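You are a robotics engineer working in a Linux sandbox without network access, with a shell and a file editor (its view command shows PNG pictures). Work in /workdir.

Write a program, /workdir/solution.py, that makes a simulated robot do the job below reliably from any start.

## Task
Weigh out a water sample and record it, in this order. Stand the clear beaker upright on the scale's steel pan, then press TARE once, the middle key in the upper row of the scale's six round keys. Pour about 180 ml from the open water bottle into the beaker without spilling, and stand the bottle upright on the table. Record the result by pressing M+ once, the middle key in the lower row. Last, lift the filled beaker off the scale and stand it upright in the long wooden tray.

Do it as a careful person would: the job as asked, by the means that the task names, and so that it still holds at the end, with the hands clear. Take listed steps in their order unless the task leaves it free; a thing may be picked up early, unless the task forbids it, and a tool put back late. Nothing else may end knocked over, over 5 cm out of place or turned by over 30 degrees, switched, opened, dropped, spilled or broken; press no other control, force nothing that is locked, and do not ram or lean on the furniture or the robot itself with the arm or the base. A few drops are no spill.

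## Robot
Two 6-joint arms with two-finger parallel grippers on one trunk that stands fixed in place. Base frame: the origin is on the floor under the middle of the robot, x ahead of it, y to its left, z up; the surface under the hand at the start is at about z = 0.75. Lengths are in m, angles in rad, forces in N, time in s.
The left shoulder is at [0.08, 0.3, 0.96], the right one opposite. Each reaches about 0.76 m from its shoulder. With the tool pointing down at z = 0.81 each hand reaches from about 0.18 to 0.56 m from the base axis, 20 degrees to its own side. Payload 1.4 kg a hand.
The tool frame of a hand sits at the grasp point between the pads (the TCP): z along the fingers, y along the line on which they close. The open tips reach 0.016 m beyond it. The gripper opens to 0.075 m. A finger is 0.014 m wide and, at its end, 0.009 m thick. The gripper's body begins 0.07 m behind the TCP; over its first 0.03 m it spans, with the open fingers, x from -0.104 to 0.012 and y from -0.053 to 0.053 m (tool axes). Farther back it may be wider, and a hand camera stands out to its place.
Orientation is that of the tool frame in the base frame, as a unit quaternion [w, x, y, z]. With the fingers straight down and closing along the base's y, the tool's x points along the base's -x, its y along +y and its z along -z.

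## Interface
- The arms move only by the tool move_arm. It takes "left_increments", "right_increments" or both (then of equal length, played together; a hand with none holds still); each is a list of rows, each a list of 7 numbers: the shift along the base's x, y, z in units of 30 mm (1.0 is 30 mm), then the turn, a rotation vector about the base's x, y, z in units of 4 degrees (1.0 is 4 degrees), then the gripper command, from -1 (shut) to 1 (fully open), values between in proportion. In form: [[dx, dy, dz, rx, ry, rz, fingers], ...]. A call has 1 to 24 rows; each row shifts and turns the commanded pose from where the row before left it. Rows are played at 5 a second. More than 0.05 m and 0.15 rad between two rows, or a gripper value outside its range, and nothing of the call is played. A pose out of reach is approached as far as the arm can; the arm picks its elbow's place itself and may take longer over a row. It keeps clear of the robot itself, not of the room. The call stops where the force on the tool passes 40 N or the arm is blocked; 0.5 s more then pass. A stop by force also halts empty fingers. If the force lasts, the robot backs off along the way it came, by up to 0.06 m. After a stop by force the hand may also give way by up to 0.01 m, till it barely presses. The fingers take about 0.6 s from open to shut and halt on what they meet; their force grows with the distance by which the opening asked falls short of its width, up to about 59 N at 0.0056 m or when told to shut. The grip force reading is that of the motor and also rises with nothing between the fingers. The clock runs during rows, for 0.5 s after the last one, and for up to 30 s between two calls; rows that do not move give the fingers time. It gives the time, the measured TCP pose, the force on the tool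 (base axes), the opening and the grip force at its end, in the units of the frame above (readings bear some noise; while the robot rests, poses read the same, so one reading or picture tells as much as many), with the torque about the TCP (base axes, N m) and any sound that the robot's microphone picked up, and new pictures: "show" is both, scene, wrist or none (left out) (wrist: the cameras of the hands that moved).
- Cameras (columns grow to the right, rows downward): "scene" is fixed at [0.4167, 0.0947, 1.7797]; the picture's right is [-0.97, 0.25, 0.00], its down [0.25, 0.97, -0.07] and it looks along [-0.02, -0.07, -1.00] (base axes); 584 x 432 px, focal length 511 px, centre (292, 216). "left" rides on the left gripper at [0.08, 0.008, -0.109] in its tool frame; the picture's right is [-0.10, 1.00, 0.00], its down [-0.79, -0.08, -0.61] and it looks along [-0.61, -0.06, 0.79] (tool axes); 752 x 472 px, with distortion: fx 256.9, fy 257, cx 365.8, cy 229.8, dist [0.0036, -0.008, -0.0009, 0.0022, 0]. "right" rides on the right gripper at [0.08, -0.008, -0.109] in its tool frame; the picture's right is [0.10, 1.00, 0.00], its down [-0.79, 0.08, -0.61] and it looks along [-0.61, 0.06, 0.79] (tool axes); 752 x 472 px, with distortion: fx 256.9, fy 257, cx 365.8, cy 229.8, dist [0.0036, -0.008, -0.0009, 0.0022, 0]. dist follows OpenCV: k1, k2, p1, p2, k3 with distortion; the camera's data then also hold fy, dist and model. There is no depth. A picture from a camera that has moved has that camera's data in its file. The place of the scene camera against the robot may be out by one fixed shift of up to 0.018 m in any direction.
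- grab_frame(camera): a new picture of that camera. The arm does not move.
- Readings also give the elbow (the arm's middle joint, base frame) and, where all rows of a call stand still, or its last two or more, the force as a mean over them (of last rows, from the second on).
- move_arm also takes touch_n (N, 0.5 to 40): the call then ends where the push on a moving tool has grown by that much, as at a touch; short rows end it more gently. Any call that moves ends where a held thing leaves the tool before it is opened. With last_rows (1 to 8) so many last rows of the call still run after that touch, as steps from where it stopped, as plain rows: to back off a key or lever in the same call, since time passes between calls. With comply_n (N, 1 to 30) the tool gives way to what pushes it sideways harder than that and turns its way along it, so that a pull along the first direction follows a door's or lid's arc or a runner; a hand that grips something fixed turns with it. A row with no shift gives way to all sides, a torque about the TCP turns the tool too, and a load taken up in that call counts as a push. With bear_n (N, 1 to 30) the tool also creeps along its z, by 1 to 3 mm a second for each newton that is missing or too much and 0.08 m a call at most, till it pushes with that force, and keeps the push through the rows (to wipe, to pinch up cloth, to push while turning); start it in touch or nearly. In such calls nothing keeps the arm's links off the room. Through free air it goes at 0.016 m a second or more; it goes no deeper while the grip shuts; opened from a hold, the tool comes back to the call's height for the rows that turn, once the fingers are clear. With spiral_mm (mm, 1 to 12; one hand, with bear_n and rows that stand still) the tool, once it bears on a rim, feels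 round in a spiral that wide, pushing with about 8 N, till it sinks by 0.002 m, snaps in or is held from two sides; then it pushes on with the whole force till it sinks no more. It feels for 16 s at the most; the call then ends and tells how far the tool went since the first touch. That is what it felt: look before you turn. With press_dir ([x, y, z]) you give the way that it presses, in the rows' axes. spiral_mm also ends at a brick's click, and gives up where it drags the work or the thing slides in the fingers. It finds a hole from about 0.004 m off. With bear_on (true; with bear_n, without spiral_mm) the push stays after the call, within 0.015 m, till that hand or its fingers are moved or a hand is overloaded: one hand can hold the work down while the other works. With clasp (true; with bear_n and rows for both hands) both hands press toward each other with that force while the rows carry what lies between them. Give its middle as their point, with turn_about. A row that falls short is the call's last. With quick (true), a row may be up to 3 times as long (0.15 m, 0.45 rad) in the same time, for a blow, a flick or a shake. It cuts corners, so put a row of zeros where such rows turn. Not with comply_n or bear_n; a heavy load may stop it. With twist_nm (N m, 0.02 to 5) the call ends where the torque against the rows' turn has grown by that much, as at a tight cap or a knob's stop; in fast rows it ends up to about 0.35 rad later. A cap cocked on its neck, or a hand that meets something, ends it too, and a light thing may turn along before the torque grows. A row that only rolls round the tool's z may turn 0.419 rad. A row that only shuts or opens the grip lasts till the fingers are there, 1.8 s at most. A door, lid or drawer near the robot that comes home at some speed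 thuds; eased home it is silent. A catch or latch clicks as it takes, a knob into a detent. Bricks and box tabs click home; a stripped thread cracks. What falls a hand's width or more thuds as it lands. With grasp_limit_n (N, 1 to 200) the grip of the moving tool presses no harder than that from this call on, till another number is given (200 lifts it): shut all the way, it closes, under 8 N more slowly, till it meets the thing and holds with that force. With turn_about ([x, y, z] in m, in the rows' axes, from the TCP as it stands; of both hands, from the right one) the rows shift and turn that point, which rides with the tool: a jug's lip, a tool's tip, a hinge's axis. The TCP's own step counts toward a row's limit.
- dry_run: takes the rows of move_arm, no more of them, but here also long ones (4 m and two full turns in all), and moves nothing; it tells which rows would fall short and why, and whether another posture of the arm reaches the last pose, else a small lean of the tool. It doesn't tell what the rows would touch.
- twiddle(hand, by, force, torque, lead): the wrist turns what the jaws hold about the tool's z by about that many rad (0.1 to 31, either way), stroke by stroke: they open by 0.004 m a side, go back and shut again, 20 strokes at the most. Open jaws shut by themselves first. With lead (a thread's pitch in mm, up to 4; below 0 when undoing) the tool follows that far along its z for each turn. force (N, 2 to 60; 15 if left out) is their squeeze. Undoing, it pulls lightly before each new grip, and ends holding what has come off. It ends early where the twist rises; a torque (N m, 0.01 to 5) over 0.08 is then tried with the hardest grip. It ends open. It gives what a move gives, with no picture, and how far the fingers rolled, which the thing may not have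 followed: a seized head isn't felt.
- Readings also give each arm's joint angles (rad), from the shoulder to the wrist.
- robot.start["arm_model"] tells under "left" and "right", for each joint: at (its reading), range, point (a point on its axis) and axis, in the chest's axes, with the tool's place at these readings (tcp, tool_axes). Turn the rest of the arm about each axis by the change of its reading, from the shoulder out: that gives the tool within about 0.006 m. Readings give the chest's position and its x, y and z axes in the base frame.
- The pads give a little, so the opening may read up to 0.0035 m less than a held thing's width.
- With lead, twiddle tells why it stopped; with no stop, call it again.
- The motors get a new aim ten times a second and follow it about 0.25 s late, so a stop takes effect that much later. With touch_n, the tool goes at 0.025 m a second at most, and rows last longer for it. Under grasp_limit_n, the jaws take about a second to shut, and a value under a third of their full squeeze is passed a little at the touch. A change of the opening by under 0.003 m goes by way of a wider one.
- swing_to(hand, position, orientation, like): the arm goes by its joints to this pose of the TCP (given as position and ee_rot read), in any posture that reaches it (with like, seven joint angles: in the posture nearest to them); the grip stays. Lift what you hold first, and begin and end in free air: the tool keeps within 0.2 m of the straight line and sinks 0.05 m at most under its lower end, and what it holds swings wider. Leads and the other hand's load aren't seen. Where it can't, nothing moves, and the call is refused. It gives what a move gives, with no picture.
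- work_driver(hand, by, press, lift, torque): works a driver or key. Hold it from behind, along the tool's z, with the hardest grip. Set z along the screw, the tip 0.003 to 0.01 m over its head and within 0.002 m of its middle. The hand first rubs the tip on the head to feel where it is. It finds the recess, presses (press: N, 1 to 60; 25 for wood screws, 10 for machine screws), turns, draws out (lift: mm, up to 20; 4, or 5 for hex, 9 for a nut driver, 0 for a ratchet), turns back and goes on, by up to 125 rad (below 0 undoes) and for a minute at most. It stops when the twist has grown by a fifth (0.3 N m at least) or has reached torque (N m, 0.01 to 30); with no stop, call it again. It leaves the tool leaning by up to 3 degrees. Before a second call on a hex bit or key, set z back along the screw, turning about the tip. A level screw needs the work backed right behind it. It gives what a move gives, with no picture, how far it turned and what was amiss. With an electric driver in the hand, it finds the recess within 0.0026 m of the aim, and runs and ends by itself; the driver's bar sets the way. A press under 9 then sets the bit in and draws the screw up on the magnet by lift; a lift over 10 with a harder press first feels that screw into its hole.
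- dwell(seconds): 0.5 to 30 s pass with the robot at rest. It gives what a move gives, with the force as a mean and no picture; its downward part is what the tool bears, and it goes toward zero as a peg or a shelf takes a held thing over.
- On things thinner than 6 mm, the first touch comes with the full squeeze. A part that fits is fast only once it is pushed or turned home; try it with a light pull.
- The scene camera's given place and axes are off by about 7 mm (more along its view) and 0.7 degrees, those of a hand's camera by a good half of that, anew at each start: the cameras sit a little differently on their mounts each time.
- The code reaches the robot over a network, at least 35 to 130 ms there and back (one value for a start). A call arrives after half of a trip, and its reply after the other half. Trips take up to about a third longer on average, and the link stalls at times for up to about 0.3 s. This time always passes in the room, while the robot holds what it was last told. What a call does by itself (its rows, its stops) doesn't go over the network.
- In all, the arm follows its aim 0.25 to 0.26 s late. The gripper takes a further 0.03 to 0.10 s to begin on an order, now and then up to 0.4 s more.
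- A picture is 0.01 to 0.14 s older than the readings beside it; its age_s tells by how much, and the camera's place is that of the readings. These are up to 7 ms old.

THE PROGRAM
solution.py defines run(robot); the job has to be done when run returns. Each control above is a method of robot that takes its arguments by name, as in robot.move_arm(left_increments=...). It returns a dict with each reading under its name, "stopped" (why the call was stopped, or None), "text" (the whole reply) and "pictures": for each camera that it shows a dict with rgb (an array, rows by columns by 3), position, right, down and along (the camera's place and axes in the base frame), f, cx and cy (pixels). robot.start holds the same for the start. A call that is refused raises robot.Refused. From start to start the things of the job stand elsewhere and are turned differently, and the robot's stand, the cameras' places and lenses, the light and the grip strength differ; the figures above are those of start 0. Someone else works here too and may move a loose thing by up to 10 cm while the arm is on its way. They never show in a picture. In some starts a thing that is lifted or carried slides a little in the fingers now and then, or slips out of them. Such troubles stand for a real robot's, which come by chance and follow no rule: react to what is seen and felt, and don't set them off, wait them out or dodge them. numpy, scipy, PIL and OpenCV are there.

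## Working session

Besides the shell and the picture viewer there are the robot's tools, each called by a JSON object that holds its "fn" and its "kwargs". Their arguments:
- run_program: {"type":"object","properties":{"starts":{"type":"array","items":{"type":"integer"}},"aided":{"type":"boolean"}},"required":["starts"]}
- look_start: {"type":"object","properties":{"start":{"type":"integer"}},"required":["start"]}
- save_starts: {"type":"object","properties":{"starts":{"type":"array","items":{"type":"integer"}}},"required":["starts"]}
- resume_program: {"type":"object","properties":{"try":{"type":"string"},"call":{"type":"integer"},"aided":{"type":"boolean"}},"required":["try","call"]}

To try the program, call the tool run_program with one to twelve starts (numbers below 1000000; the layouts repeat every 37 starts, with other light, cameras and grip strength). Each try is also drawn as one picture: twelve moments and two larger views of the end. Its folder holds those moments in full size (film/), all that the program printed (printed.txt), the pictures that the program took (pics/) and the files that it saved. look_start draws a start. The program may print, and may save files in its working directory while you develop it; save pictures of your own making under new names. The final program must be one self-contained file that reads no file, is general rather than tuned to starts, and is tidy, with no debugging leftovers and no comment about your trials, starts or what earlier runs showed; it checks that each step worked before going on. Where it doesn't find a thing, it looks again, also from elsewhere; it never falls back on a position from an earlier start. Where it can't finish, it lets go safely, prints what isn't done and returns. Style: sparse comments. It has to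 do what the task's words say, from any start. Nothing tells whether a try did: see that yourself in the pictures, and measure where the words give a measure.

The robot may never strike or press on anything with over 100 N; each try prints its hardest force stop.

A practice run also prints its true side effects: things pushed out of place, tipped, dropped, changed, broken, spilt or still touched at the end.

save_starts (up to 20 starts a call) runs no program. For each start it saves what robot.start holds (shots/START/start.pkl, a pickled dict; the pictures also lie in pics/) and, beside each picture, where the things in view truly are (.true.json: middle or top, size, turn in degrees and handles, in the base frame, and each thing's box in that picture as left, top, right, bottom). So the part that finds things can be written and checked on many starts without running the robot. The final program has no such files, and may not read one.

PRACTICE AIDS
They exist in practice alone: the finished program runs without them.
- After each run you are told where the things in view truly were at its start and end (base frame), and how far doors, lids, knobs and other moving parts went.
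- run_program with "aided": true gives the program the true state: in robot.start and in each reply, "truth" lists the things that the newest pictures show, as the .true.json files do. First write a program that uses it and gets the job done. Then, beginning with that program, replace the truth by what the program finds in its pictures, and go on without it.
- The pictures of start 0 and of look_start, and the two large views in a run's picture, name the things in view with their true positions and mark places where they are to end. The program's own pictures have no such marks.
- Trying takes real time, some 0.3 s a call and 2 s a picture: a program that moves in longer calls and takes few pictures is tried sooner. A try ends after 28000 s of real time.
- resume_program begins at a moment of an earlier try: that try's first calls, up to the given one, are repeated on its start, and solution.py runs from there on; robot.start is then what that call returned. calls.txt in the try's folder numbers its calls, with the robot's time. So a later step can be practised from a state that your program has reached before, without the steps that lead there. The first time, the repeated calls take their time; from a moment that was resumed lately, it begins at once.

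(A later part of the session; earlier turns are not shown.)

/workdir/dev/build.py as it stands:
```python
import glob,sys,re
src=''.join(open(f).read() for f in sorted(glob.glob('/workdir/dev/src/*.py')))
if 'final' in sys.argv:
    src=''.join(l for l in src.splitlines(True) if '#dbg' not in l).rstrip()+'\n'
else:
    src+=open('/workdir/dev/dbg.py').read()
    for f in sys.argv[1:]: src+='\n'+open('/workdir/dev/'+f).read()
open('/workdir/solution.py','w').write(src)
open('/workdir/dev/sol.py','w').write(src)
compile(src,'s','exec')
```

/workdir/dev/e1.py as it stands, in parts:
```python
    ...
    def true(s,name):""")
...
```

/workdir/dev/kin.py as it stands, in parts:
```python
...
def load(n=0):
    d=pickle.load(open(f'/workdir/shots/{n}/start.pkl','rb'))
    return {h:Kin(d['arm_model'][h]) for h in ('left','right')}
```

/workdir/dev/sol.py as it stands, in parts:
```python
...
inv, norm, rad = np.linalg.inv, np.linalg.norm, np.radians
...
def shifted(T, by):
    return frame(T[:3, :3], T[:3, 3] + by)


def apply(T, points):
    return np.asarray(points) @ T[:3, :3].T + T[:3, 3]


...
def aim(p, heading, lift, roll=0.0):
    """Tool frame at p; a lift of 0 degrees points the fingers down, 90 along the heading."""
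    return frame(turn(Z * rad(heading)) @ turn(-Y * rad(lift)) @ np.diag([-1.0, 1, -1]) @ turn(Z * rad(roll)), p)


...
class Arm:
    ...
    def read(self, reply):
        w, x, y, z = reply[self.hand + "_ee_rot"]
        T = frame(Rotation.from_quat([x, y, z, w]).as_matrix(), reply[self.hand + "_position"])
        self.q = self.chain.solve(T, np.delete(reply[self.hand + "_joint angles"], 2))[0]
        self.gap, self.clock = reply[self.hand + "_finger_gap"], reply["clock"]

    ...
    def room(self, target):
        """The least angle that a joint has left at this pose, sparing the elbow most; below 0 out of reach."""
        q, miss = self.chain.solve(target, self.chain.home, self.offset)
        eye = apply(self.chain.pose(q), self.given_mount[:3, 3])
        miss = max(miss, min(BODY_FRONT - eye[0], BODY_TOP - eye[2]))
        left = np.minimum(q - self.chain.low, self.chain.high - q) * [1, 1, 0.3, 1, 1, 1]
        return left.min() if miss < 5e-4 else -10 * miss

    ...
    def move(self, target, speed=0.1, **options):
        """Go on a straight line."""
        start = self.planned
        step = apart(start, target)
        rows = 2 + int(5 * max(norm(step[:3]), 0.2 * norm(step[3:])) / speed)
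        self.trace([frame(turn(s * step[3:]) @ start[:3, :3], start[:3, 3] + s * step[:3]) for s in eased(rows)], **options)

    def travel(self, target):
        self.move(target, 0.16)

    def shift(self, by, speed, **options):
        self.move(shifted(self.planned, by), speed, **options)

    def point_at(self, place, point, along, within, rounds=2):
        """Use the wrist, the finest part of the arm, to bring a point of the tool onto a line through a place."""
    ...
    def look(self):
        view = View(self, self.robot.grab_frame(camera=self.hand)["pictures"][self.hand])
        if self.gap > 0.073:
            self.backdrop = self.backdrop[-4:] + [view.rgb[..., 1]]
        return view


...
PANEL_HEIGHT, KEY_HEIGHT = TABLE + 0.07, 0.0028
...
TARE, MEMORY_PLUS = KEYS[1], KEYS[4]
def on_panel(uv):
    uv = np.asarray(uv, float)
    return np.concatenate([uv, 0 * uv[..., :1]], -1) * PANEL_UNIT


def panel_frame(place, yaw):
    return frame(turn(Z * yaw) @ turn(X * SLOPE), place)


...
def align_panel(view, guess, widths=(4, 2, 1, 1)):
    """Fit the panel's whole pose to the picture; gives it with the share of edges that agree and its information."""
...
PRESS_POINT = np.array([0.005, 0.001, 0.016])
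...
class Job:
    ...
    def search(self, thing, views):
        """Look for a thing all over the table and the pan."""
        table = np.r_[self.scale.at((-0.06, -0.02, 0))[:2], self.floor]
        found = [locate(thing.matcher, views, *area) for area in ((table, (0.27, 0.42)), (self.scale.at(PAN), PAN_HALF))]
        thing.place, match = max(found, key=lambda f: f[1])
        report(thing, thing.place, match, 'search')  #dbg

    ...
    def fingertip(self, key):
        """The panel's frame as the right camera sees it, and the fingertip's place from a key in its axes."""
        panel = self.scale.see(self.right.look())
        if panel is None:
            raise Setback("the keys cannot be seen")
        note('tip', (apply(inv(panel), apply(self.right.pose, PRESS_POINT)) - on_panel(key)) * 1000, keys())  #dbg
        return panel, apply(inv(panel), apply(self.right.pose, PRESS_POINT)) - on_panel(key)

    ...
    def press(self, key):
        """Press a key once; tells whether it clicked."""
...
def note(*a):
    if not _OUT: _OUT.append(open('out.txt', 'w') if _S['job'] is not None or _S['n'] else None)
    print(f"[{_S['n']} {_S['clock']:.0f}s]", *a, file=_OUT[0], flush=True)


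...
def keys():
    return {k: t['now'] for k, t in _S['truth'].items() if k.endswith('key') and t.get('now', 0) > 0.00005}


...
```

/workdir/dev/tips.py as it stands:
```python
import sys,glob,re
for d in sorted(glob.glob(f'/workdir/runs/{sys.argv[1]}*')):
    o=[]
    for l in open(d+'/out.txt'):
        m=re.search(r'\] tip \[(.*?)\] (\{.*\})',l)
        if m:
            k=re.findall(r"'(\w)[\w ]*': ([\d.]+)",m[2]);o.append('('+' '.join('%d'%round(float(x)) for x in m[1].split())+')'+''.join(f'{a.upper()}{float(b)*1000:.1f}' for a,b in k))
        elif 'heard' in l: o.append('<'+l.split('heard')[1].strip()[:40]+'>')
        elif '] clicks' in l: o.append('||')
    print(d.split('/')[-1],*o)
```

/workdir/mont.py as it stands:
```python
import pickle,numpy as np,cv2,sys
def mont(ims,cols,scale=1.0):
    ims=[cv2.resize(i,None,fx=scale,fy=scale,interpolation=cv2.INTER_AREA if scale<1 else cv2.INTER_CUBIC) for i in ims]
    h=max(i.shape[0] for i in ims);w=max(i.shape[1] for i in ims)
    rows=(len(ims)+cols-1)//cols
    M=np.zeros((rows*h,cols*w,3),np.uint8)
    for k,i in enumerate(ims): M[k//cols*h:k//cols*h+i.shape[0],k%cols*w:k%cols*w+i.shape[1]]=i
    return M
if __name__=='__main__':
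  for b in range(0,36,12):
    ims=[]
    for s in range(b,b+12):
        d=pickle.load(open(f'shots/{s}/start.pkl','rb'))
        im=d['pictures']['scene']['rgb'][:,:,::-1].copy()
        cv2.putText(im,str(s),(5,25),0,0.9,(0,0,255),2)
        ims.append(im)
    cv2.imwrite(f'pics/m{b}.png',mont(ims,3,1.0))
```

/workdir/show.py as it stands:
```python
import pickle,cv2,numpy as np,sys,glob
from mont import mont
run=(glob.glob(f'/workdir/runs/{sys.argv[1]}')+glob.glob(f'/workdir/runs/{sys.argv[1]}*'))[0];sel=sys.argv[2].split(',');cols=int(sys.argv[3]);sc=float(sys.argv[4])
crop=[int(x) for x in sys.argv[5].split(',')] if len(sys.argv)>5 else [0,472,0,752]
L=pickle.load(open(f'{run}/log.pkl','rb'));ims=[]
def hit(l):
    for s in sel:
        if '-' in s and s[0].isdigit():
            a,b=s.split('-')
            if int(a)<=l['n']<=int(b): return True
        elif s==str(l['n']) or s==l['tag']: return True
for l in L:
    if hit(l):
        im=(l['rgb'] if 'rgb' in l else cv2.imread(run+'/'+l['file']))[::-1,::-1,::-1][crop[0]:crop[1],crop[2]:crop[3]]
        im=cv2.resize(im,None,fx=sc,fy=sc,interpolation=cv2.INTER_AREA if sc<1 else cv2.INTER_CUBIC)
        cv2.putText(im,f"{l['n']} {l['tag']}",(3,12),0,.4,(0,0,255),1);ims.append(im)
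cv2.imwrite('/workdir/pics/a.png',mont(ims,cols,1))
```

{"fn": "run_program", "kwargs": {"starts": [45,48,53], "aided": true}}

```text
start 45: the program ran to its end; ended at 285 s after 190 calls; force stops 0; side effects: none; picture: runs/017_start45/film.png
truly, at the start (base frame, m): lab beaker middle [0.525, -0.061, 0.797], turned 12.0 degrees; weighing surface top [0.588, 0.177, 0.857], turned 0.0 degrees; tare key middle [0.65, 0.047, 0.821], slid to -0.0 (shut 0.0, open 0.001); water bottle middle [0.379, 0.022, 0.856], turned -11.0 degrees; work table top [0.807, -0.2, 0.75], turned 0.0 degrees; memory plus key middle [0.645, 0.032, 0.809], slid to -0.0 (shut 0.0, open 0.001); weight tray top [0.54, -0.21, 0.756], turned 0.0 degrees; steel weighing bowl middle [0.45, -0.35, 0.774], turned 0.0 degrees; scale power switch middle [0.47, 0.141, 0.805], turned to 12.0 degrees (shut -12.0, open 12.0); wooden weight tray middle [0.54, -0.21, 0.758], turned 0.0 degrees; steel scale pan middle [0.588, 0.177, 0.851], turned 0.0 degrees; bench scale middle [0.588, 0.151, 0.802], turned 0.0 degrees; ballast tub middle [0.528, -0.512, 0.793], turned 28.0 degrees; nut middle [0.703, -0.337, 0.758], turned 13.0 degrees; soup spoon middle [0.625, -0.55, 0.759], turned 79.0 degrees; nut middle [0.713, -0.351, 0.758], turned 31.0 degrees
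truly, at the end (base frame, m): lab beaker middle [0.532, 0.132, 0.904], turned 26.0 degrees; weighing surface top [0.588, 0.177, 0.857], turned 0.0 degrees; tare key middle [0.65, 0.047, 0.821], slid to -0.0 (shut 0.0, open 0.001); water bottle middle [0.613, 0.377, 0.856], turned 48.0 degrees; work table top [0.807, -0.2, 0.75], turned 0.0 degrees; memory plus key middle [0.645, 0.032, 0.809], slid to -0.0 (shut 0.0, open 0.001); steel scale pan middle [0.588, 0.177, 0.851], turned 0.0 degrees; wooden weight tray middle [0.54, -0.21, 0.758], turned 0.0 degrees; pieces key middle [0.627, 0.032, 0.809], slid to -0.0 (shut 0.0, open 0.001); zero key middle [0.632, 0.047, 0.821], slid to -0.0 (shut 0.0, open 0.001); bench scale middle [0.588, 0.151, 0.802], turned 0.0 degrees; cal key middle [0.663, 0.032, 0.809], slid to -0.0 (shut 0.0, open 0.001); unit key middle [0.668, 0.047, 0.821], slid to -0.0 (shut 0.0, open 0.001); steel weighing bowl middle [0.45, -0.35, 0.774], turned 0.0 degrees; scale power switch middle [0.47, 0.141, 0.805], turned to 12.0 degrees (shut -12.0, open 12.0); nut middle [0.703, -0.337, 0.758], turned 13.0 degrees
truly, parts that move: tare key slides from 0 (shut) to 1 (open) mm: -0 at the start, -0 to -0 on the way, -0 at the end; memory plus key slides from 0 (shut) to 1 (open) mm: -0 at the start, -0 to -0 on the way, -0 at the end; scale power switch turns from -12 (shut) to 12 (open) degrees: 12 at the start, 12 to 12 on the way, 12 at the end; zero key slides from 0 (shut) to 1 (open) mm: -0 at the start, -0 to -0 on the way, -0 at the end; pieces key slides from 0 (shut) to 1 (open) mm: -0 at the start, -0 to -0 on the way, -0 at the end; cal key slides from 0 (shut) to 1 (open) mm: -0 at the start, -0 to -0 on the way, -0 at the end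; unit key slides from 0 (shut) to 1 (open) mm: -0 at the start, -0 to -0 on the way, -0 at the end; weight case lid turns from 0 (shut) to 105 (open) degrees: -0 at the start, -0 to -0 on the way, -0 at the end
Setback: the display did not go to zero.
Setback: the display did not go to zero.
Stopped because it went wrong too often. Not done: press TARE; pour the sample and stand the bottle on the table; press M+.

start 48: the program ran to its end; ended at 280 s after 184 calls; force stops 0; side effects: none; picture: runs/017_start48/film.png
truly, at the start (base frame, m): lab beaker middle [0.654, -0.023, 0.797], turned 77.0 degrees; weighing surface top [0.588, 0.227, 0.857], turned 0.0 degrees; tare key middle [0.65, 0.097, 0.821], slid to -0.0 (shut 0.0, open 0.001); water bottle middle [0.404, 0.116, 0.856], turned -80.0 degrees; work table top [0.807, -0.15, 0.75], turned 0.0 degrees; memory plus key middle [0.645, 0.082, 0.809], slid to -0.0 (shut 0.0, open 0.001); weight tray top [0.54, -0.16, 0.756], turned 0.0 degrees; steel weighing bowl middle [0.45, -0.3, 0.774], turned 0.0 degrees; scale power switch middle [0.47, 0.191, 0.805], turned to 12.0 degrees (shut -12.0, open 12.0); steel scale pan middle [0.588, 0.227, 0.851], turned 0.0 degrees; bench scale middle [0.588, 0.201, 0.802], turned 0.0 degrees; ballast tub middle [0.528, -0.462, 0.793], turned 28.0 degrees; wooden weight tray middle [0.54, -0.16, 0.758], turned 0.0 degrees; soup spoon middle [0.625, -0.5, 0.759], turned 79.0 degrees; zero key middle [0.632, 0.097, 0.821], slid to -0.0 (shut 0.0, open 0.001); pieces key middle [0.627, 0.082, 0.809], slid to -0.0 (shut 0.0, open 0.001)
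truly, at the end (base frame, m): lab beaker middle [0.533, 0.183, 0.904], turned 98.0 degrees; tare key middle [0.65, 0.097, 0.821], slid to -0.0 (shut 0.0, open 0.001); water bottle middle [0.613, 0.431, 0.856], turned -18.0 degrees; work table top [0.807, -0.15, 0.75], turned 0.0 degrees; memory plus key middle [0.645, 0.082, 0.809], slid to -0.0 (shut 0.0, open 0.001); weight tray top [0.54, -0.16, 0.756], turned 0.0 degrees; steel scale pan middle [0.588, 0.227, 0.851], turned 0.0 degrees; wooden weight tray middle [0.54, -0.16, 0.758], turned 0.0 degrees; pieces key middle [0.627, 0.082, 0.809], slid to -0.0 (shut 0.0, open 0.001); zero key middle [0.632, 0.097, 0.821], slid to -0.0 (shut 0.0, open 0.001); bench scale middle [0.588, 0.201, 0.802], turned 0.0 degrees; cal key middle [0.663, 0.082, 0.809], slid to -0.0 (shut 0.0, open 0.001); unit key middle [0.668, 0.097, 0.821], slid to -0.0 (shut 0.0, open 0.001); scale power switch middle [0.47, 0.191, 0.805], turned to 12.0 degrees (shut -12.0, open 12.0); steel weighing bowl middle [0.45, -0.3, 0.774], turned 0.0 degrees; yellow sample dish middle [0.72, -0.29, 0.763], turned 0.0 degrees
truly, parts that move: tare key slides from 0 (shut) to 1 (open) mm: -0 at the start, -0 to 0.1 on the way, -0 at the end; memory plus key slides from 0 (shut) to 1 (open) mm: -0 at the start, -0 to -0 on the way, -0 at the end; scale power switch turns from -12 (shut) to 12 (open) degrees: 12 at the start, 12 to 12 on the way, 12 at the end; zero key slides from 0 (shut) to 1 (open) mm: -0 at the start, -0 to -0 on the way, -0 at the end; pieces key slides from 0 (shut) to 1 (open) mm: -0 at the start, -0 to -0 on the way, -0 at the end; unit key slides from 0 (shut) to 1 (open) mm: -0 at the start, -0 to -0 on the way, -0 at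 the end; cal key slides from 0 (shut) to 1 (open) mm: -0 at the start, -0 to -0 on the way, -0 at the end; weight case lid turns from 0 (shut) to 105 (open) degrees: -0 at the start, -0 to -0 on the way, -0 at the end
Setback: the keys cannot be seen.
Setback: the display did not go to zero.
Setback: the display did not go to zero.
Stopped because it went wrong too often. Not done: press TARE; pour the sample and stand the bottle on the table; press M+.

start 53: the program ran to its end; ended at 324 s after 239 calls; force stops 0; side effects: none; picture: runs/017_start53/film.png
truly, at the start (base frame, m): lab beaker middle [0.516, -0.069, 0.797], turned -59.0 degrees; weighing surface top [0.588, 0.177, 0.857], turned 0.0 degrees; tare key middle [0.65, 0.047, 0.821], slid to -0.0 (shut 0.0, open 0.001); water bottle middle [0.404, 0.001, 0.856], turned 19.0 degrees; work table top [0.807, -0.2, 0.75], turned 0.0 degrees; memory plus key middle [0.645, 0.032, 0.809], slid to -0.0 (shut 0.0, open 0.001); weight tray top [0.54, -0.21, 0.756], turned 0.0 degrees; steel weighing bowl middle [0.45, -0.35, 0.774], turned 0.0 degrees; scale power switch middle [0.47, 0.141, 0.805], turned to 12.0 degrees (shut -12.0, open 12.0); wooden weight tray middle [0.54, -0.21, 0.758], turned 0.0 degrees; steel scale pan middle [0.588, 0.177, 0.851], turned 0.0 degrees; bench scale middle [0.588, 0.151, 0.802], turned 0.0 degrees; ballast tub middle [0.528, -0.512, 0.793], turned 28.0 degrees; nut middle [0.703, -0.337, 0.758], turned 13.0 degrees; zero key middle [0.632, 0.047, 0.821], slid to -0.0 (shut 0.0, open 0.001); yellow sample dish middle [0.72, -0.34, 0.763], turned 0.0 degrees
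truly, at the end (base frame, m): lab beaker middle [0.53, 0.134, 0.904], turned -46.0 degrees; weighing surface top [0.588, 0.177, 0.857], turned 0.0 degrees; tare key middle [0.65, 0.047, 0.821], slid to -0.0 (shut 0.0, open 0.001); water bottle middle [0.621, 0.37, 0.856], turned 79.0 degrees; memory plus key middle [0.645, 0.032, 0.809], slid to -0.0 (shut 0.0, open 0.001); weight tray top [0.54, -0.21, 0.756], turned 0.0 degrees; zero key middle [0.632, 0.047, 0.821], slid to -0.0 (shut 0.0, open 0.001); pieces key middle [0.627, 0.032, 0.809], slid to -0.0 (shut 0.0, open 0.001); cal key middle [0.663, 0.032, 0.809], slid to -0.0 (shut 0.0, open 0.001); unit key middle [0.668, 0.047, 0.821], slid to -0.0 (shut 0.0, open 0.001); steel scale pan middle [0.588, 0.177, 0.851], turned 0.0 degrees; wooden weight tray middle [0.54, -0.21, 0.758], turned 0.0 degrees; scale power switch middle [0.47, 0.141, 0.805], turned to 12.0 degrees (shut -12.0, open 12.0); bench scale middle [0.588, 0.151, 0.802], turned 0.0 degrees; weight case lid middle [0.85, -0.21, 0.8], turned to -0.0 degrees (shut 0.0, open 105.0); nut middle [0.722, -0.346, 0.766], turned 17.0 degrees
truly, parts that move: tare key slides from 0 (shut) to 1 (open) mm: -0 at the start, -0 to 0.9 on the way, -0 at the end; memory plus key slides from 0 (shut) to 1 (open) mm: -0 at the start, -0 to -0 on the way, -0 at the end; scale power switch turns from -12 (shut) to 12 (open) degrees: 12 at the start, 12 to 12 on the way, 12 at the end; zero key slides from 0 (shut) to 1 (open) mm: -0 at the start, -0 to -0 on the way, -0 at the end; pieces key slides from 0 (shut) to 1 (open) mm: -0 at the start, -0 to -0 on the way, -0 at the end; cal key slides from 0 (shut) to 1 (open) mm: -0 at the start, -0 to -0 on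 the way, -0 at the end; unit key slides from 0 (shut) to 1 (open) mm: -0 at the start, -0 to -0 on the way, -0 at the end; weight case lid turns from 0 (shut) to 105 (open) degrees: -0 at the start, -0 to -0 on the way, -0 at the end
Stopped because M+ did not click. Not done: press M+.
```

```bash
cd /workdir/dev; python tips.py 017; python tips.py 015; awk '/== press/{f=1} f' ../runs/017_start45/out.txt | sed 's/  */ /g' | cut -c1-170 | head -50
```

```text
017_start45 (1 2 31) (1 0 16) (1 0 12) (-1 -2 2) (-2 -2 2) (-2 -2 2) (-2 -2 2) (-2 1 21) (3 1 25) (2 1 13) (2 -3 4) (0 -2 2) (0 -2 2) (0 -2 2) || (-1 0 31) (1 0 18) (0 0 11) (0 1 5) (-2 1 1) (-2 1 1) (-2 1 1) (-2 -2 22) (2 -2 26) (0 1 10) (2 0 8) (-3 0 1) (-3 0 1) (-3 0 1) ||
017_start48 (3 5 28) (0 0 14) (1 -1 23) (1 1 20) (0 -1 10) (1 0 6) (-2 0 3) (-2 0 3) (-2 0 3) || (0 1 31) (0 -2 15) (-1 0 12) (-1 -2 6) (-4 -2 2) (-4 -2 2) (-4 -2 2) (-4 -2 23) (3 -2 28) (1 2 10) (1 0 4) (-1 -1 3)T0.1 (-1 -1 3)T0.1 (-1 -1 3)T0.1 ||
017_start53 (2 3 29) (1 1 15) (1 0 5) <: click> (-1 1 4)T0.9 || (1 1 33) (1 1 15) (0 0 11) (-1 -4 3) (-3 -1 3) (-3 -1 3) (-3 -1 3) (-1 -1 24) (3 1 25) (0 2 11) (1 2 5) (-3 3 3) (-3 3 3) (-3 3 3) ||
015_start15 (4 5 30) (-1 -4 9) (0 1 11) (1 -2 7) <: click> (2 -1 5)T1.1 || (2 2 32) (0 0 16) (-1 0 9) (1 0 6) <: click> (2 1 5)M1.0 ||
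015_start2 (4 1 31) (0 1 13) (2 0 8) <: click> (4 1 6)T1.2 || (3 2 33) (1 1 15) (1 0 7) <: click> (3 0 6)M1.1 ||
015_start26 (0 3 28) (1 1 17) (1 1 11) (1 2 6) <: click> (0 -1 2)T0.9 || (0 2 31) (-2 -2 16) (0 0 13) (-1 -1 2) <: click> (-1 -2 1)M0.5 ||
015_start35 (0 2 30) (1 0 16) (1 0 11) <: click> || (0 2 31) (0 -1 16) (1 1 11) (0 0 6) <: click> (1 0 3)M1.1 ||
015_start5 (3 3 30) (-1 0 14) (1 -1 5) <: click> (2 -2 3)T1.2 || (1 2 32) (1 0 17) (1 0 10) (1 1 6) <: click> (2 1 3)M1.1 ||
015_start7 (0 0 30) (1 1 17) (1 0 9) <: click> || (1 1 30) (1 1 16) (0 0 12) (-2 -4 5) (-4 -4 20) (2 3 25) (3 0 17) (1 1 11) (1 0 6) <: click> (2 -1 4)M1.2 ||
[89 163s] == press
[90 165s] r 7 at [642 -13 897] err [ 0.1 -1. 1.6] [ 0.1 -0.2 -0.2] gap 0.0 F [-5.9, -1.4, 3.0]
[91 166s] r 5 at [652 27 858] err [-0.7 -0.8 2.2] [0.1 0.2 0.1] gap 0.0 F [-5.8, -2.9, 0.6]
[92 166s] panel right 0.84 0.54 off [-1.52 -0.44 0.61 0.95 -0.44 0.1 ]
[92 166s] tip [ 1.06 1.73 30.85] {}
[93 169s] r 6 at [654 35 848] err [ 0.8 -0.9 3.4] [0.2 0.1 0.1] gap 0.0 F [-6.8, -2.9, 1.6]
[94 170s] r 2 at [652 36 847] err [ 1.3 -0. 4.6] [ 0.2 -0.3 0. ] gap 0.0 F [-1.8, -1.6, 1.9]
[95 171s] r 2 at [652 35 846] err [ 1.6 -0.2 4.6] [ 0.3 -0.2 -0.2] gap 0.0 F [1.1, -0.2, -0.1]
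[96 171s] panel right 0.82 0.49 off [-0.77 0.15 0.3 0.8 -0.31 0.02]
[96 171s] tip [ 0.66 0.31 16.03] {}
[97 174s] r 4 at [652 37 841] err [ 1.9 -0.5 4.9] [ 0.3 -0.5 -0.2] gap 0.0 F [-4.6, -2.8, 0.5]
[98 174s] panel right 0.82 0.48 off [-0.71 0.54 0.03 0.7 -0.2 0.01]
[98 174s] tip [ 1.34 -0.12 11.57] {}
[99 176s] r 7 at [650 42 833] err [-0.5 -0.7 2.3] [0. 0. 0.1] gap 0.0 F [-6.2, -2.9, 1.3]
[100 176s] panel right 0.82 0.48 off [-0.39 0.5 0. 0.58 -0.2 -0.11]
[100 176s] tip [-1.42 -1.96 2.24] {}
[101 179s] r 4 at [650 43 831] err [-1. -0.6 2.6] [-0.2 0.4 0. ] gap 0.0 F [-8.1, -6.1, 4.0]
[102 179s] tip [-2.14 -1.52 1.7 ] {} clicks 0
[103 180s] r 4 at [649 43 831] err [-1.5 -1.4 3.6] [0. 0.6 0. ] gap 0.0 F [-4.7, -5.7, 7.7]
[104 180s] tip [-2.1 -1.54 1.64] {} clicks 0
[105 182s] r 4 at [648 44 830] err [-2.2 -2.2 4.8] [0.1 0.9 0. ] gap 0.0 F [-6.2, -8.4, 8.9]
[106 182s] tip [-2.11 -1.57 1.59] {} clicks 0
[107 184s] r 4 at [649 32 837] err [-1.8 1.8 -8.1] [-0.5 0.2 -0.2] gap 0.0 F [6.2, 3.2, -3.5]
[108 185s] r 3 at [651 28 849] err [-1.4 0.7 -5.9] [-0.1 0.4 -0.3] gap 0.0 F [5.8, 4.0, -1.2]
[109 185s] panel right 0.83 0.53 off [ 1.47 -1.37 2.24 0.68 -0.4 -0.09]
[109 185s] tip [-1.97 0.61 21.24] {}
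[110 187s] r 4 at [651 32 851] err [-1.1 1.1 -0.3] [-0.1 0.1 0. ] gap 0.0 F [-4.2, -3.0, 0.3]
[111 188s] r 2 at [654 29 852] err [-0.5 1.4 0.6] [ 0.1 -0.1 0.1] gap 0.0 F [-4.0, -1.7, 1.2]
[112 189s] r 2 at [655 28 851] err [0.3 1.3 1. ] [ 0. -0.3 -0. ] gap 0.0 F [-3.5, -1.1, 1.0]
[113 189s] panel right 0.83 0.51 off [ 0.4 -0.23 0.41 0.59 -0.21 -0.05]
[113 189s] tip [ 2.63 0.6 24.9 ] {}
[114 192s] r 6 at [654 35 841] err [-0.6 -0.4 1.7] [-0. -0.2 -0.2] gap 0.0 F [-7.2, -3.4, 1.4]
[115 193s] r 2 at [654 38 843] err [0.4 1.2 4. ] [ 0.2 -0.2 0.1] gap 0.0 F [-8.6, -4.5, 2.3]
[116 194s] r 2 at [653 37 841] err [0.7 1.2 3.9] [ 0.3 -0.2 -0.1] gap 0.0 F [-4.3, -3.0, 1.9]
[117 194s] panel right 0.79 0.48 off [-0.61 0.39 -0.37 0.56 -0.08 0.01]
[117 194s] tip [ 2.22 0.82 12.76] {}
[118 197s] r 8 at [653 40 833] err [ 0.2 -1.1 2.1] [ 0. -0.1 -0.1] gap 0.0 F [-6.0, -3.3, 1.8]
[119 197s] panel right 0.81 0.47 off [-0.6 0.72 -0.28 0.42 -0.12 -0.06]
[119 197s] tip [ 1.71 -2.64 4.23] {}
[120 199s] r 4 at [651 42 829] err [-1.5 -0.1 0.4] [ 0.1 0.3 -0. ] gap 0.0 F [-4.2, -5.1, 4.0]
[121 199s] tip [-0.2 -2.39 1.78] {} clicks 0
[122 200s] r 4 at [651 43 829] err [-1.9 -0.9 1.7] [0.1 0.8 0.1] gap 0.0 F [-7.8, -7.1, 5.2]
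[123 200s] tip [-0.17 -2.45 1.72] {} clicks 0
[124 202s] r 4 at [650 43 828] err [-2.4 -1.5 2.8] [-0.2 1.2 0.1] gap 0.0 F [-8.7, -8.8, 8.4]
[125 202s] tip [-0.16 -2.47 1.64] {} clicks 0
[126 204s] r 4 at [650 28 833] err [ -3.5 -1.3 -12.1] [-0.7 1.1 -0.1] gap 0.0 F [3.3, 1.0, -2.0]
[127 206s] r 6 at [642 -12 892] err [-0.1 -0.6 -3.4] [-0.3 0.2 -0.1] gap 0.0 F [5.8, 4.0, -1.7]
[127 206s] clicks 0
[128 208s] r 7 at [534 -66 980] err [-2.3 -2.5 -4.5] [-0.5 0.1 -0.1] gap 0.0 F [1.1, 1.2, -2.2]
[129 208s] panel right 0.92 0.6 off [ 2.49 0.03 1.26 0.33 -0.09 -0.07]
```

```bash
cd /workdir; python show.py 017_start45 106,125 2 3 130,330,270,470; grep -h "state" runs/017_*/out.txt runs/015_*/out.txt
```

```text
[22 36s] state [-0.32  0.22 -0.2  -0.67  1.46  1.95] [ 2.49 -1.11  8.63] [ 0.19  0.47 -0.35 -2.9  -0.26  1.48] [-0.57  4.89  9.76] [660.2   56.23 820.67] 1.1774988609193533
[22 36s] state [ 0.07 -0.04 -0.12  1.78  2.06 -1.16] [ 0.17 -8.   -5.61] [ 0.91  0.44 -0.12 -1.17  1.22 -3.42] [-3.13  2.32  5.42] [650.6  105.46 819.2 ] 1.1988642563840972
[22 36s] state [-0.82  0.28 -0.42  1.29 -0.07 -0.18] [ 0.69  0.14 -0.04] [-1.1   0.44 -0.05 -0.63 -2.05 -1.5 ] [ 2.08  0.99 -2.58] [655.1   51.69 819.23] 0.7172637568194997
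[22 34s] state [ 0.66 -0.37  0.2  -0.9  -0.26 -1.19] [1.09 0.62 3.35] [-1.76  0.88 -0.17  2.4  -0.9   0.71] [-0.61  2.16  1.01] [704.55  90.33 820.2 ] -0.5141436069000505
[22 37s] state [ 3.5  -0.92 -0.07 -2.45  3.61 -3.01] [-0.66  0.83  3.24] [-2.06  0.62 -0.51  3.33  0.2   2.87] [ 0.9  -3.87 -3.3 ] [705.3   30.05 819.59] -1.5820252054735189
[22 34s] state [-0.09 -0.27 -0.05  0.36 -0.98  0.21] [ 2.6  -4.36  3.07] [-1.94  0.61 -0.37  1.52 -2.43  2.38] [-1.45 -3.06  4.09] [603.92  44.92 819.45] -0.2586282934468408
[22 34s] state [ 0.04 -0.11 -0.43 -0.79 -0.1   1.12] [-2.63 -3.06 -1.34] [-1.1   0.23 -0.37 -1.36 -1.03 -0.85] [-2.08 -2.49  1.66] [663.21  46.14 819.88] 0.2246623578777394
[22 36s] state [ 0.54 -0.19 -0.22 -1.69 -0.63 -1.04] [-2.83 -4.29  2.53] [-0.52  0.47 -0.29 -0.64  0.56 -2.45] [1.96 3.61 2.61] [660.41  92.7  819.69] -0.08506529837406658
[22 33s] state [-1.18  0.46  0.26  2.91  0.2   2.77] [-2.32  2.75  6.8 ] [ 0.86  0.   -0.24 -1.22 -0.21 -1.13] [-0.52 -2.69 -4.5 ] [648.02  62.16 819.62] 2.2973131248893237
```

View /workdir/pics/a.png

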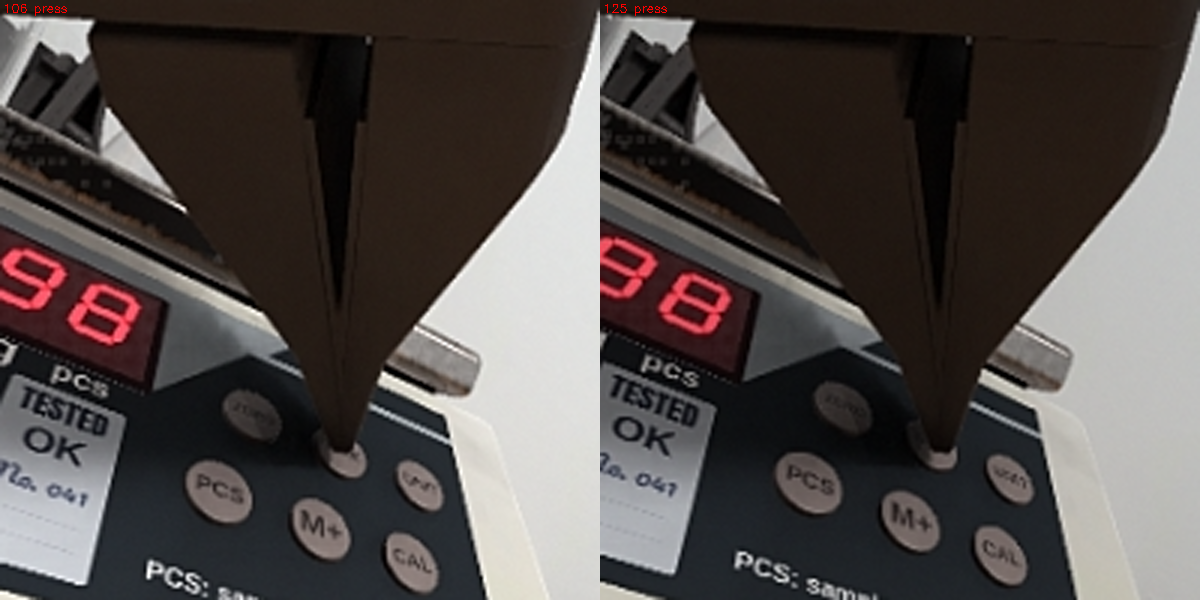

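```bash
cd /workdir/dev; cat off.py; cat > t80.py <<'E'
import pickle,glob,re,numpy as np
from sol import *
D=[]
for d in sorted(glob.glob('/workdir/runs/01[0-7]*')):
    try: L=pickle.load(open(d+'/log.pkl','rb')); t=open(d+'/out.txt').read().splitlines()
    except Exception: continue
    V={l['n']:l for l in L}; key=0; last=None
    for l in t:
        if '== tilt' in l: key=1
        m=re.search(r'\[(\d+) .*\] tip \[(.*?)\] (\{.*\}) clicks (\d)',l)
        if m:
            v=V[int(m[1])]; P=panel_frame(v['state'][24:27],v['state'][27]); R=P[:3,:3].T@v['tool'][:3,:3]
            p=np.array([float(x) for x in m[2].split()]); k=eval(m[3])
            if last is not None and norm(p-last)<0.5 and not k: continue
            last=p
            D.append((d[-11:],key,R,p,k))
            print(d.split('/')[-1],'TM'[key],p.round(1),{a[:3]:round(b*1000,1) for a,b in k.items()},'x',R[:,0].round(2),'y',R[:,1].round(2),'mount',(v['state'][18:21]*1000).round())
pickle.dump(D,open('/tmp/press.pkl','wb'))
E
python t80.py
```

```text
from sol import *
import sol,pickle,glob,sys,time
sys.path.insert(0,'/workdir')
from mont import mont
sol.note=lambda *a: None
class V(View):
    pose=None;tool=None
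    def __init__(s,l,final=False):
        s.l=l;s._rgb=None;s.pose=l['final_pose'] if final else l['pose'];s.tool=l['tool'];s.focal=l['focal'];s.centre=l['centre'];s.distortion=l['distortion'];s.gap=l['gap']
        s.state=l['final_state'] if final else l['state'];s.n=l['n'];s.tag=l['tag'];s.maps={}
    @property
    def rgb(s):
        if s._rgb is None: s._rgb=s.l['rgb'] if 'rgb' in s.l else cv2.imread(s.l['dir']+'/'+s.l['file'])
        return s._rgb.astype(np.float32)
    def true(s,name):
        T=s.l['truth'];return s.state[24:27]+turn(Z*s.state[27])@(np.array(T[name]['centre'])-T['tare key']['centre']+[0,-.0009,.0011])
def views(run,final=False):
    d=(glob.glob(f'/workdir/runs/{run}')+glob.glob(f'/workdir/runs/{run}*'))[0]
    return {l['n']:V(dict(l,dir=d),final) for l in pickle.load(open(d+'/log.pkl','rb'))}
def save(ims,cols,sc=1): cv2.imwrite('/workdir/pics/a.png',mont([np.clip(i,0,255).astype(np.uint8)[:,:,::-1] for i in ims],cols,sc))
010_start0 T [ 0.8 -0.6  3.7] {} x [-0.14 -0.94 -0.31] y [-0.93  0.23 -0.28] mount [ 0. -2. -1.]
010_start0 T [ 0.9 -0.6  2.2] {'tar': 1.1} x [-0.14 -0.94 -0.32] y [-0.93  0.23 -0.29] mount [ 0. -2. -1.]
010_start0 T [ 0.7 -0.6  3.2] {'tar': 0.3} x [-0.14 -0.94 -0.31] y [-0.93  0.24 -0.29] mount [ 0. -2. -1.]
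013_start0 T [2.4 2.  9.4] {} x [-0.05 -0.94 -0.33] y [-0.89  0.19 -0.41] mount [ 0. -3. -0.]
013_start0 T [-0.6 -0.2  3.3] {'tar': 0.9} x [-0.06 -0.94 -0.33] y [-0.9  0.2 -0.4] mount [ 0. -3. -0.]
013_start0 M [ 1.  -1.   6.2] {} x [-0.1  -0.94 -0.33] y [-0.91  0.22 -0.34] mount [ 0. -3. -0.]
013_start0 M [-0.  -1.5  3.2] {'mem': 0.9} x [-0.11 -0.94 -0.33] y [-0.92  0.22 -0.34] mount [ 0. -3. -0.]
013_start33 T [ 1.1 -2.1  4.8] {} x [-0.06 -0.94 -0.33] y [-0.89  0.2  -0.41] mount [ 0. -6. -0.]
013_start33 T [ 1.2 -1.3  3.1] {'tar': 1.1} x [-0.06 -0.94 -0.33] y [-0.89  0.2  -0.41] mount [ 0. -6. -0.]
013_start33 M [ 1.8 -1.6  5.2] {} x [-0.1  -0.94 -0.33] y [-0.91  0.22 -0.35] mount [-0. -6.  0.]
013_start33 M [1.8 0.4 3. ] {'mem': 1.1} x [-0.1  -0.94 -0.33] y [-0.91  0.22 -0.34] mount [-0. -6.  0.]
014_start1 T [0.3 0.8 6.2] {'tar': 0.1} x [ 0.   -0.94 -0.34] y [-0.87  0.17 -0.46] mount [-3. -6. -3.]
014_start1 T [0.3 0.8 4.9] {'tar': 1.2} x [-0.   -0.94 -0.34] y [-0.87  0.17 -0.46] mount [-3. -6. -3.]
014_start1 M [0.5 0.5 6. ] {} x [-0.06 -0.94 -0.34] y [-0.89  0.2  -0.4 ] mount [-4. -6. -3.]
014_start1 M [0.5 0.5 4.8] {'mem': 1.2} x [-0.06 -0.94 -0.34] y [-0.89  0.2  -0.4 ] mount [-4. -6. -3.]
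014_start15 T [3.2 3.9 9.6] {} x [ 0.16 -0.96 -0.21] y [-0.68  0.05 -0.73] mount [-1.  0.  0.]
014_start15 T [1.7 2.8 5.2] {'tar': 1.2} x [ 0.15 -0.97 -0.21] y [-0.69  0.05 -0.72] mount [-1.  0.  0.]
014_start15 M [2.2 0.2 6.6] {} x [ 0.14 -0.97 -0.21] y [-0.67  0.06 -0.74] mount [-1.  0.  0.]
014_start15 M [2.2 0.2 5. ] {'mem': 1.2} x [ 0.13 -0.97 -0.2 ] y [-0.68  0.06 -0.73] mount [-1.  0.  0.]
014_start3 T [2.9 0.4 5. ] {'tar': 0.3} x [ 0.09 -0.95 -0.29] y [-0.79  0.11 -0.61] mount [-3.  0. -2.]
014_start3 T [2.9 0.4 4. ] {'tar': 1.1} x [ 0.08 -0.95 -0.29] y [-0.79  0.12 -0.61] mount [-3.  0. -2.]
014_start3 M [2.2 0.1 6.4] {} x [ 0.03 -0.95 -0.31] y [-0.83  0.15 -0.54] mount [-3.  0. -2.]
014_start3 M [1.4 0.6 3.9] {'mem': 0.8} x [ 0.03 -0.95 -0.31] y [-0.83  0.15 -0.54] mount [-3.  0. -2.]
014_start35 T [ 1.6 -2.5  5.2] {'tar': 0.1} x [-0.01 -0.94 -0.33] y [-0.87  0.17 -0.47] mount [-2. -4.  1.]
014_start35 T [ 1.7 -2.6  3.9] {'tar': 1.2} x [-0.02 -0.95 -0.33] y [-0.87  0.18 -0.47] mount [-2. -4.  1.]
014_start35 M [ 2.  -1.4  5.1] {} x [-0.06 -0.94 -0.33] y [-0.89  0.2  -0.41] mount [-2. -4.  1.]
014_start35 M [ 2.  -1.4  3.7] {'mem': 1.2} x [-0.07 -0.94 -0.33] y [-0.89  0.21 -0.41] mount [-2. -4.  1.]
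014_start4 T [2.9 2.1 7.7] {} x [-0.01 -0.94 -0.33] y [-0.86  0.17 -0.47] mount [-3.  3. -1.]
014_start4 T [-0.6  0.8  2.8] {'tar': 0.8} x [-0.02 -0.94 -0.33] y [-0.87  0.17 -0.46] mount [-3.  3. -1.]
014_start4 M [1.3 0.1 4.9] {} x [-0.05 -0.94 -0.33] y [-0.89  0.19 -0.4 ] mount [-3.  3. -1.]
014_start4 M [ 1.3 -0.3  2.5] {'mem': 1.2} x [-0.05 -0.94 -0.34] y [-0.89  0.2  -0.4 ] mount [-3.  3. -1.]
014_start9 T [0.7 0.3 6. ] {} x [-0.16 -0.93 -0.32] y [-0.93  0.25 -0.27] mount [ 2. -1. -1.]
014_start9 T [-0.4  1.2  2.5] {'tar': 0.8} x [-0.16 -0.93 -0.32] y [-0.93  0.25 -0.26] mount [ 2. -1. -1.]
014_start9 M [ 0.4 -1.6  3.7] {'mem': 0.1} x [-0.16 -0.94 -0.32] y [-0.93  0.25 -0.27] mount [ 2. -1. -1.]
014_start9 M [ 0.5 -1.6  2.6] {'mem': 1.0} x [-0.17 -0.93 -0.32] y [-0.93  0.26 -0.27] mount [ 2. -1. -1.]
015_start15 T [ 1.8 -0.9  5. ] {'tar': 1.1} x [ 0.13 -0.97 -0.2 ] y [-0.7   0.05 -0.71] mount [-1.  1.  0.]
015_start15 M [1.5 1.3 5.2] {'mem': 1.0} x [ 0.15 -0.97 -0.21] y [-0.68  0.06 -0.73] mount [-1.  1.  0.]
015_start2 T [3.5 0.6 6.1] {'tar': 1.2} x [ 0.11 -0.96 -0.26] y [-0.75  0.09 -0.66] mount [ 1. -4. -4.]
015_start2 M [3.  0.2 5.7] {'mem': 1.1} x [ 0.07 -0.96 -0.29] y [-0.78  0.13 -0.61] mount [ 0. -4. -4.]
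015_start26 T [ 0.2 -0.8  1.6] {'tar': 0.9} x [-0.17 -0.94 -0.31] y [-0.93  0.25 -0.27] mount [-1. -3.  3.]
015_start26 M [-0.8 -2.3  0.7] {'mem': 0.5} x [-0.21 -0.93 -0.29] y [-0.94  0.27 -0.21] mount [-1. -3.  2.]
015_start35 M [1.1 0.2 3. ] {'mem': 1.1} x [-0.07 -0.94 -0.33] y [-0.89  0.2  -0.4 ] mount [-2. -3.  0.]
015_start5 T [ 2.3 -1.7  3.5] {'tar': 1.2} x [ 0.06 -0.96 -0.28] y [-0.8   0.12 -0.59] mount [2. 3. 2.]
015_start5 M [1.9 0.5 3. ] {'mem': 1.1} x [ 0.04 -0.95 -0.31] y [-0.83  0.15 -0.54] mount [2. 3. 2.]
015_start7 M [ 1.8 -0.9  3.6] {'mem': 1.2} x [-0.06 -0.94 -0.33] y [-0.9  0.2 -0.4] mount [-0. -3. -5.]
017_start45 T [-2.1 -1.5  1.7] {} x [ 0.02 -0.95 -0.3 ] y [-0.84  0.15 -0.53] mount [-0.  5.  9.]
017_start45 T [-0.2 -2.4  1.8] {} x [ 0.02 -0.95 -0.3 ] y [-0.83  0.15 -0.54] mount [-0.  5.  9.]
017_start45 T [-2.1  1.2  1.1] {} x [-0.01 -0.94 -0.33] y [-0.87  0.17 -0.47] mount [-1.  5.  9.]
017_start45 T [-2.7 -0.1  1.1] {} x [-0.02 -0.95 -0.32] y [-0.86  0.18 -0.47] mount [-1.  5.  9.]
017_start48 T [-2.4  0.1  3.1] {} x [ 0.07 -0.96 -0.28] y [-0.79  0.12 -0.6 ] mount [-3.  2.  5.]
017_start48 T [-4.1 -2.2  2.5] {} x [ 0.02 -0.95 -0.31] y [-0.83  0.15 -0.54] mount [-3.  2.  4.]
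017_start48 T [-0.8 -0.5  2.6] {'tar': 0.1} x [ 0.03 -0.95 -0.31] y [-0.82  0.15 -0.55] mount [-3.  2.  4.]
017_start48 T [-0.8 -0.5  2.5] {'tar': 0.1} x [ 0.03 -0.95 -0.3 ] y [-0.82  0.15 -0.55] mount [-3.  2.  4.]
017_start48 T [-0.8 -0.6  2.5] {'tar': 0.1} x [ 0.02 -0.95 -0.3 ] y [-0.82  0.15 -0.55] mount [-3.  2.  4.]
017_start53 T [-0.9  1.1  3.7] {'tar': 0.9} x [-0.02 -0.95 -0.32] y [-0.87  0.18 -0.46] mount [ 2.  0. -4.]
017_start53 M [-3.5 -0.8  2.7] {} x [-0.07 -0.94 -0.32] y [-0.89  0.21 -0.4 ] mount [ 2.  1. -5.]
017_start53 M [-2.8  3.2  2.7] {} x [-0.06 -0.94 -0.33] y [-0.9  0.2 -0.4] mount [ 2.  1. -5.]
```

```bash
cd /workdir/dev; python - <<'E'
import json
for t in json.load(open('/workdir/shots/0/pics/000_scene.true.json')) if isinstance(json.load(open('/workdir/shots/0/pics/000_scene.true.json')),list) else json.load(open('/workdir/shots/0/pics/000_scene.true.json'))['things']:
    if 'key' in t['name']: print(t)
E
cat > e9.py <<'E'
def probe(self):
    arm, normal = self.right, self.scale.panel[:3, 2]
    place = apply(self.scale.panel, on_panel(TARE))
    out = []
    def at(s):
        T = aim(place, self.scale.heading + 70 - 30 * s, 55 + 15 * s, -35 * s)
        return shifted(T, -T[:3, :3] @ PRESS_POINT)
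    ss = [s for s in np.linspace(0, 1, 9) if min(arm.room(at(s)), arm.room(shifted(at(s), .04 * normal))) > .18]
    for s in (ss[0], 1.0):
        T = at(s)
        clear = shifted(T, 0.07 * normal - 0.02 * T[:3, 2])
        arm.grip, arm.point = -1, PRESS_POINT
        arm.travel(clear)
        arm.move(shifted(T, 0.03 * normal))
        for d in [(u, 0) for u in (-2, 1, 4, 7, 10, 13, 16)] + [(6, v) for v in (-9, -6, -3, 3, 6, 9)] + [(2, 4), (2, -4), (10, 4), (10, -4)]:
            key = TARE + d
            for gap in (0.014, 0.012, 0.012):
                panel, off = self.fingertip(key)
                if norm(off[:2]) < 0.002 and off[2] < 0.016: break
                if abs(off[2] - gap) > 0.003: arm.shift((gap - off[2]) * normal, 0.02)
                arm.point_at(apply(panel, on_panel(key)), PRESS_POINT, normal, 0.001)
            else: panel, off = self.fingertip(key)
            arm.clicks = 0
            arm.shift((KEY_HEIGHT + 0.0015 - off[2]) * normal, 0.008)
            arm.shift(-0.004 * normal, 0.008, force=-4 * normal)
            view = arm.look()
            P = align_panel(view, self.scale.panel, (2, 1))[0]
            Tl = inv(P) @ view.tool
            out.append((s, Tl, keys(), arm.clicks))
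            note('PROBE', s, apply(Tl, PRESS_POINT) * 1000, keys(), arm.clicks)
            arm.shift(0.02 * normal, 0.08, force=np.zeros(3))
        arm.move(clear)
    _pickle.dump(out, open('probe.pkl', 'wb'))
Job.probe = probe
Job.steps = (lambda f: lambda self: f(self)[:3] + [('probe', self.probe, self.right, None)])(Job.steps)
E
python build.py e9.py
```

```text
{'name': 'tare key', 'centre': [0.65, 0.047, 0.821], 'handles': [[0.65, 0.046, 0.822]], 'moves': 'slides', 'axis': [0.0, 0.63, -0.78], 'now': -0.0, 'shut_open': [0.0, 0.001]}
{'name': 'memory plus key', 'centre': [0.645, 0.032, 0.809], 'handles': [[0.645, 0.031, 0.81]], 'moves': 'slides', 'axis': [0.0, 0.63, -0.78], 'now': -0.0, 'shut_open': [0.0, 0.001]}
```

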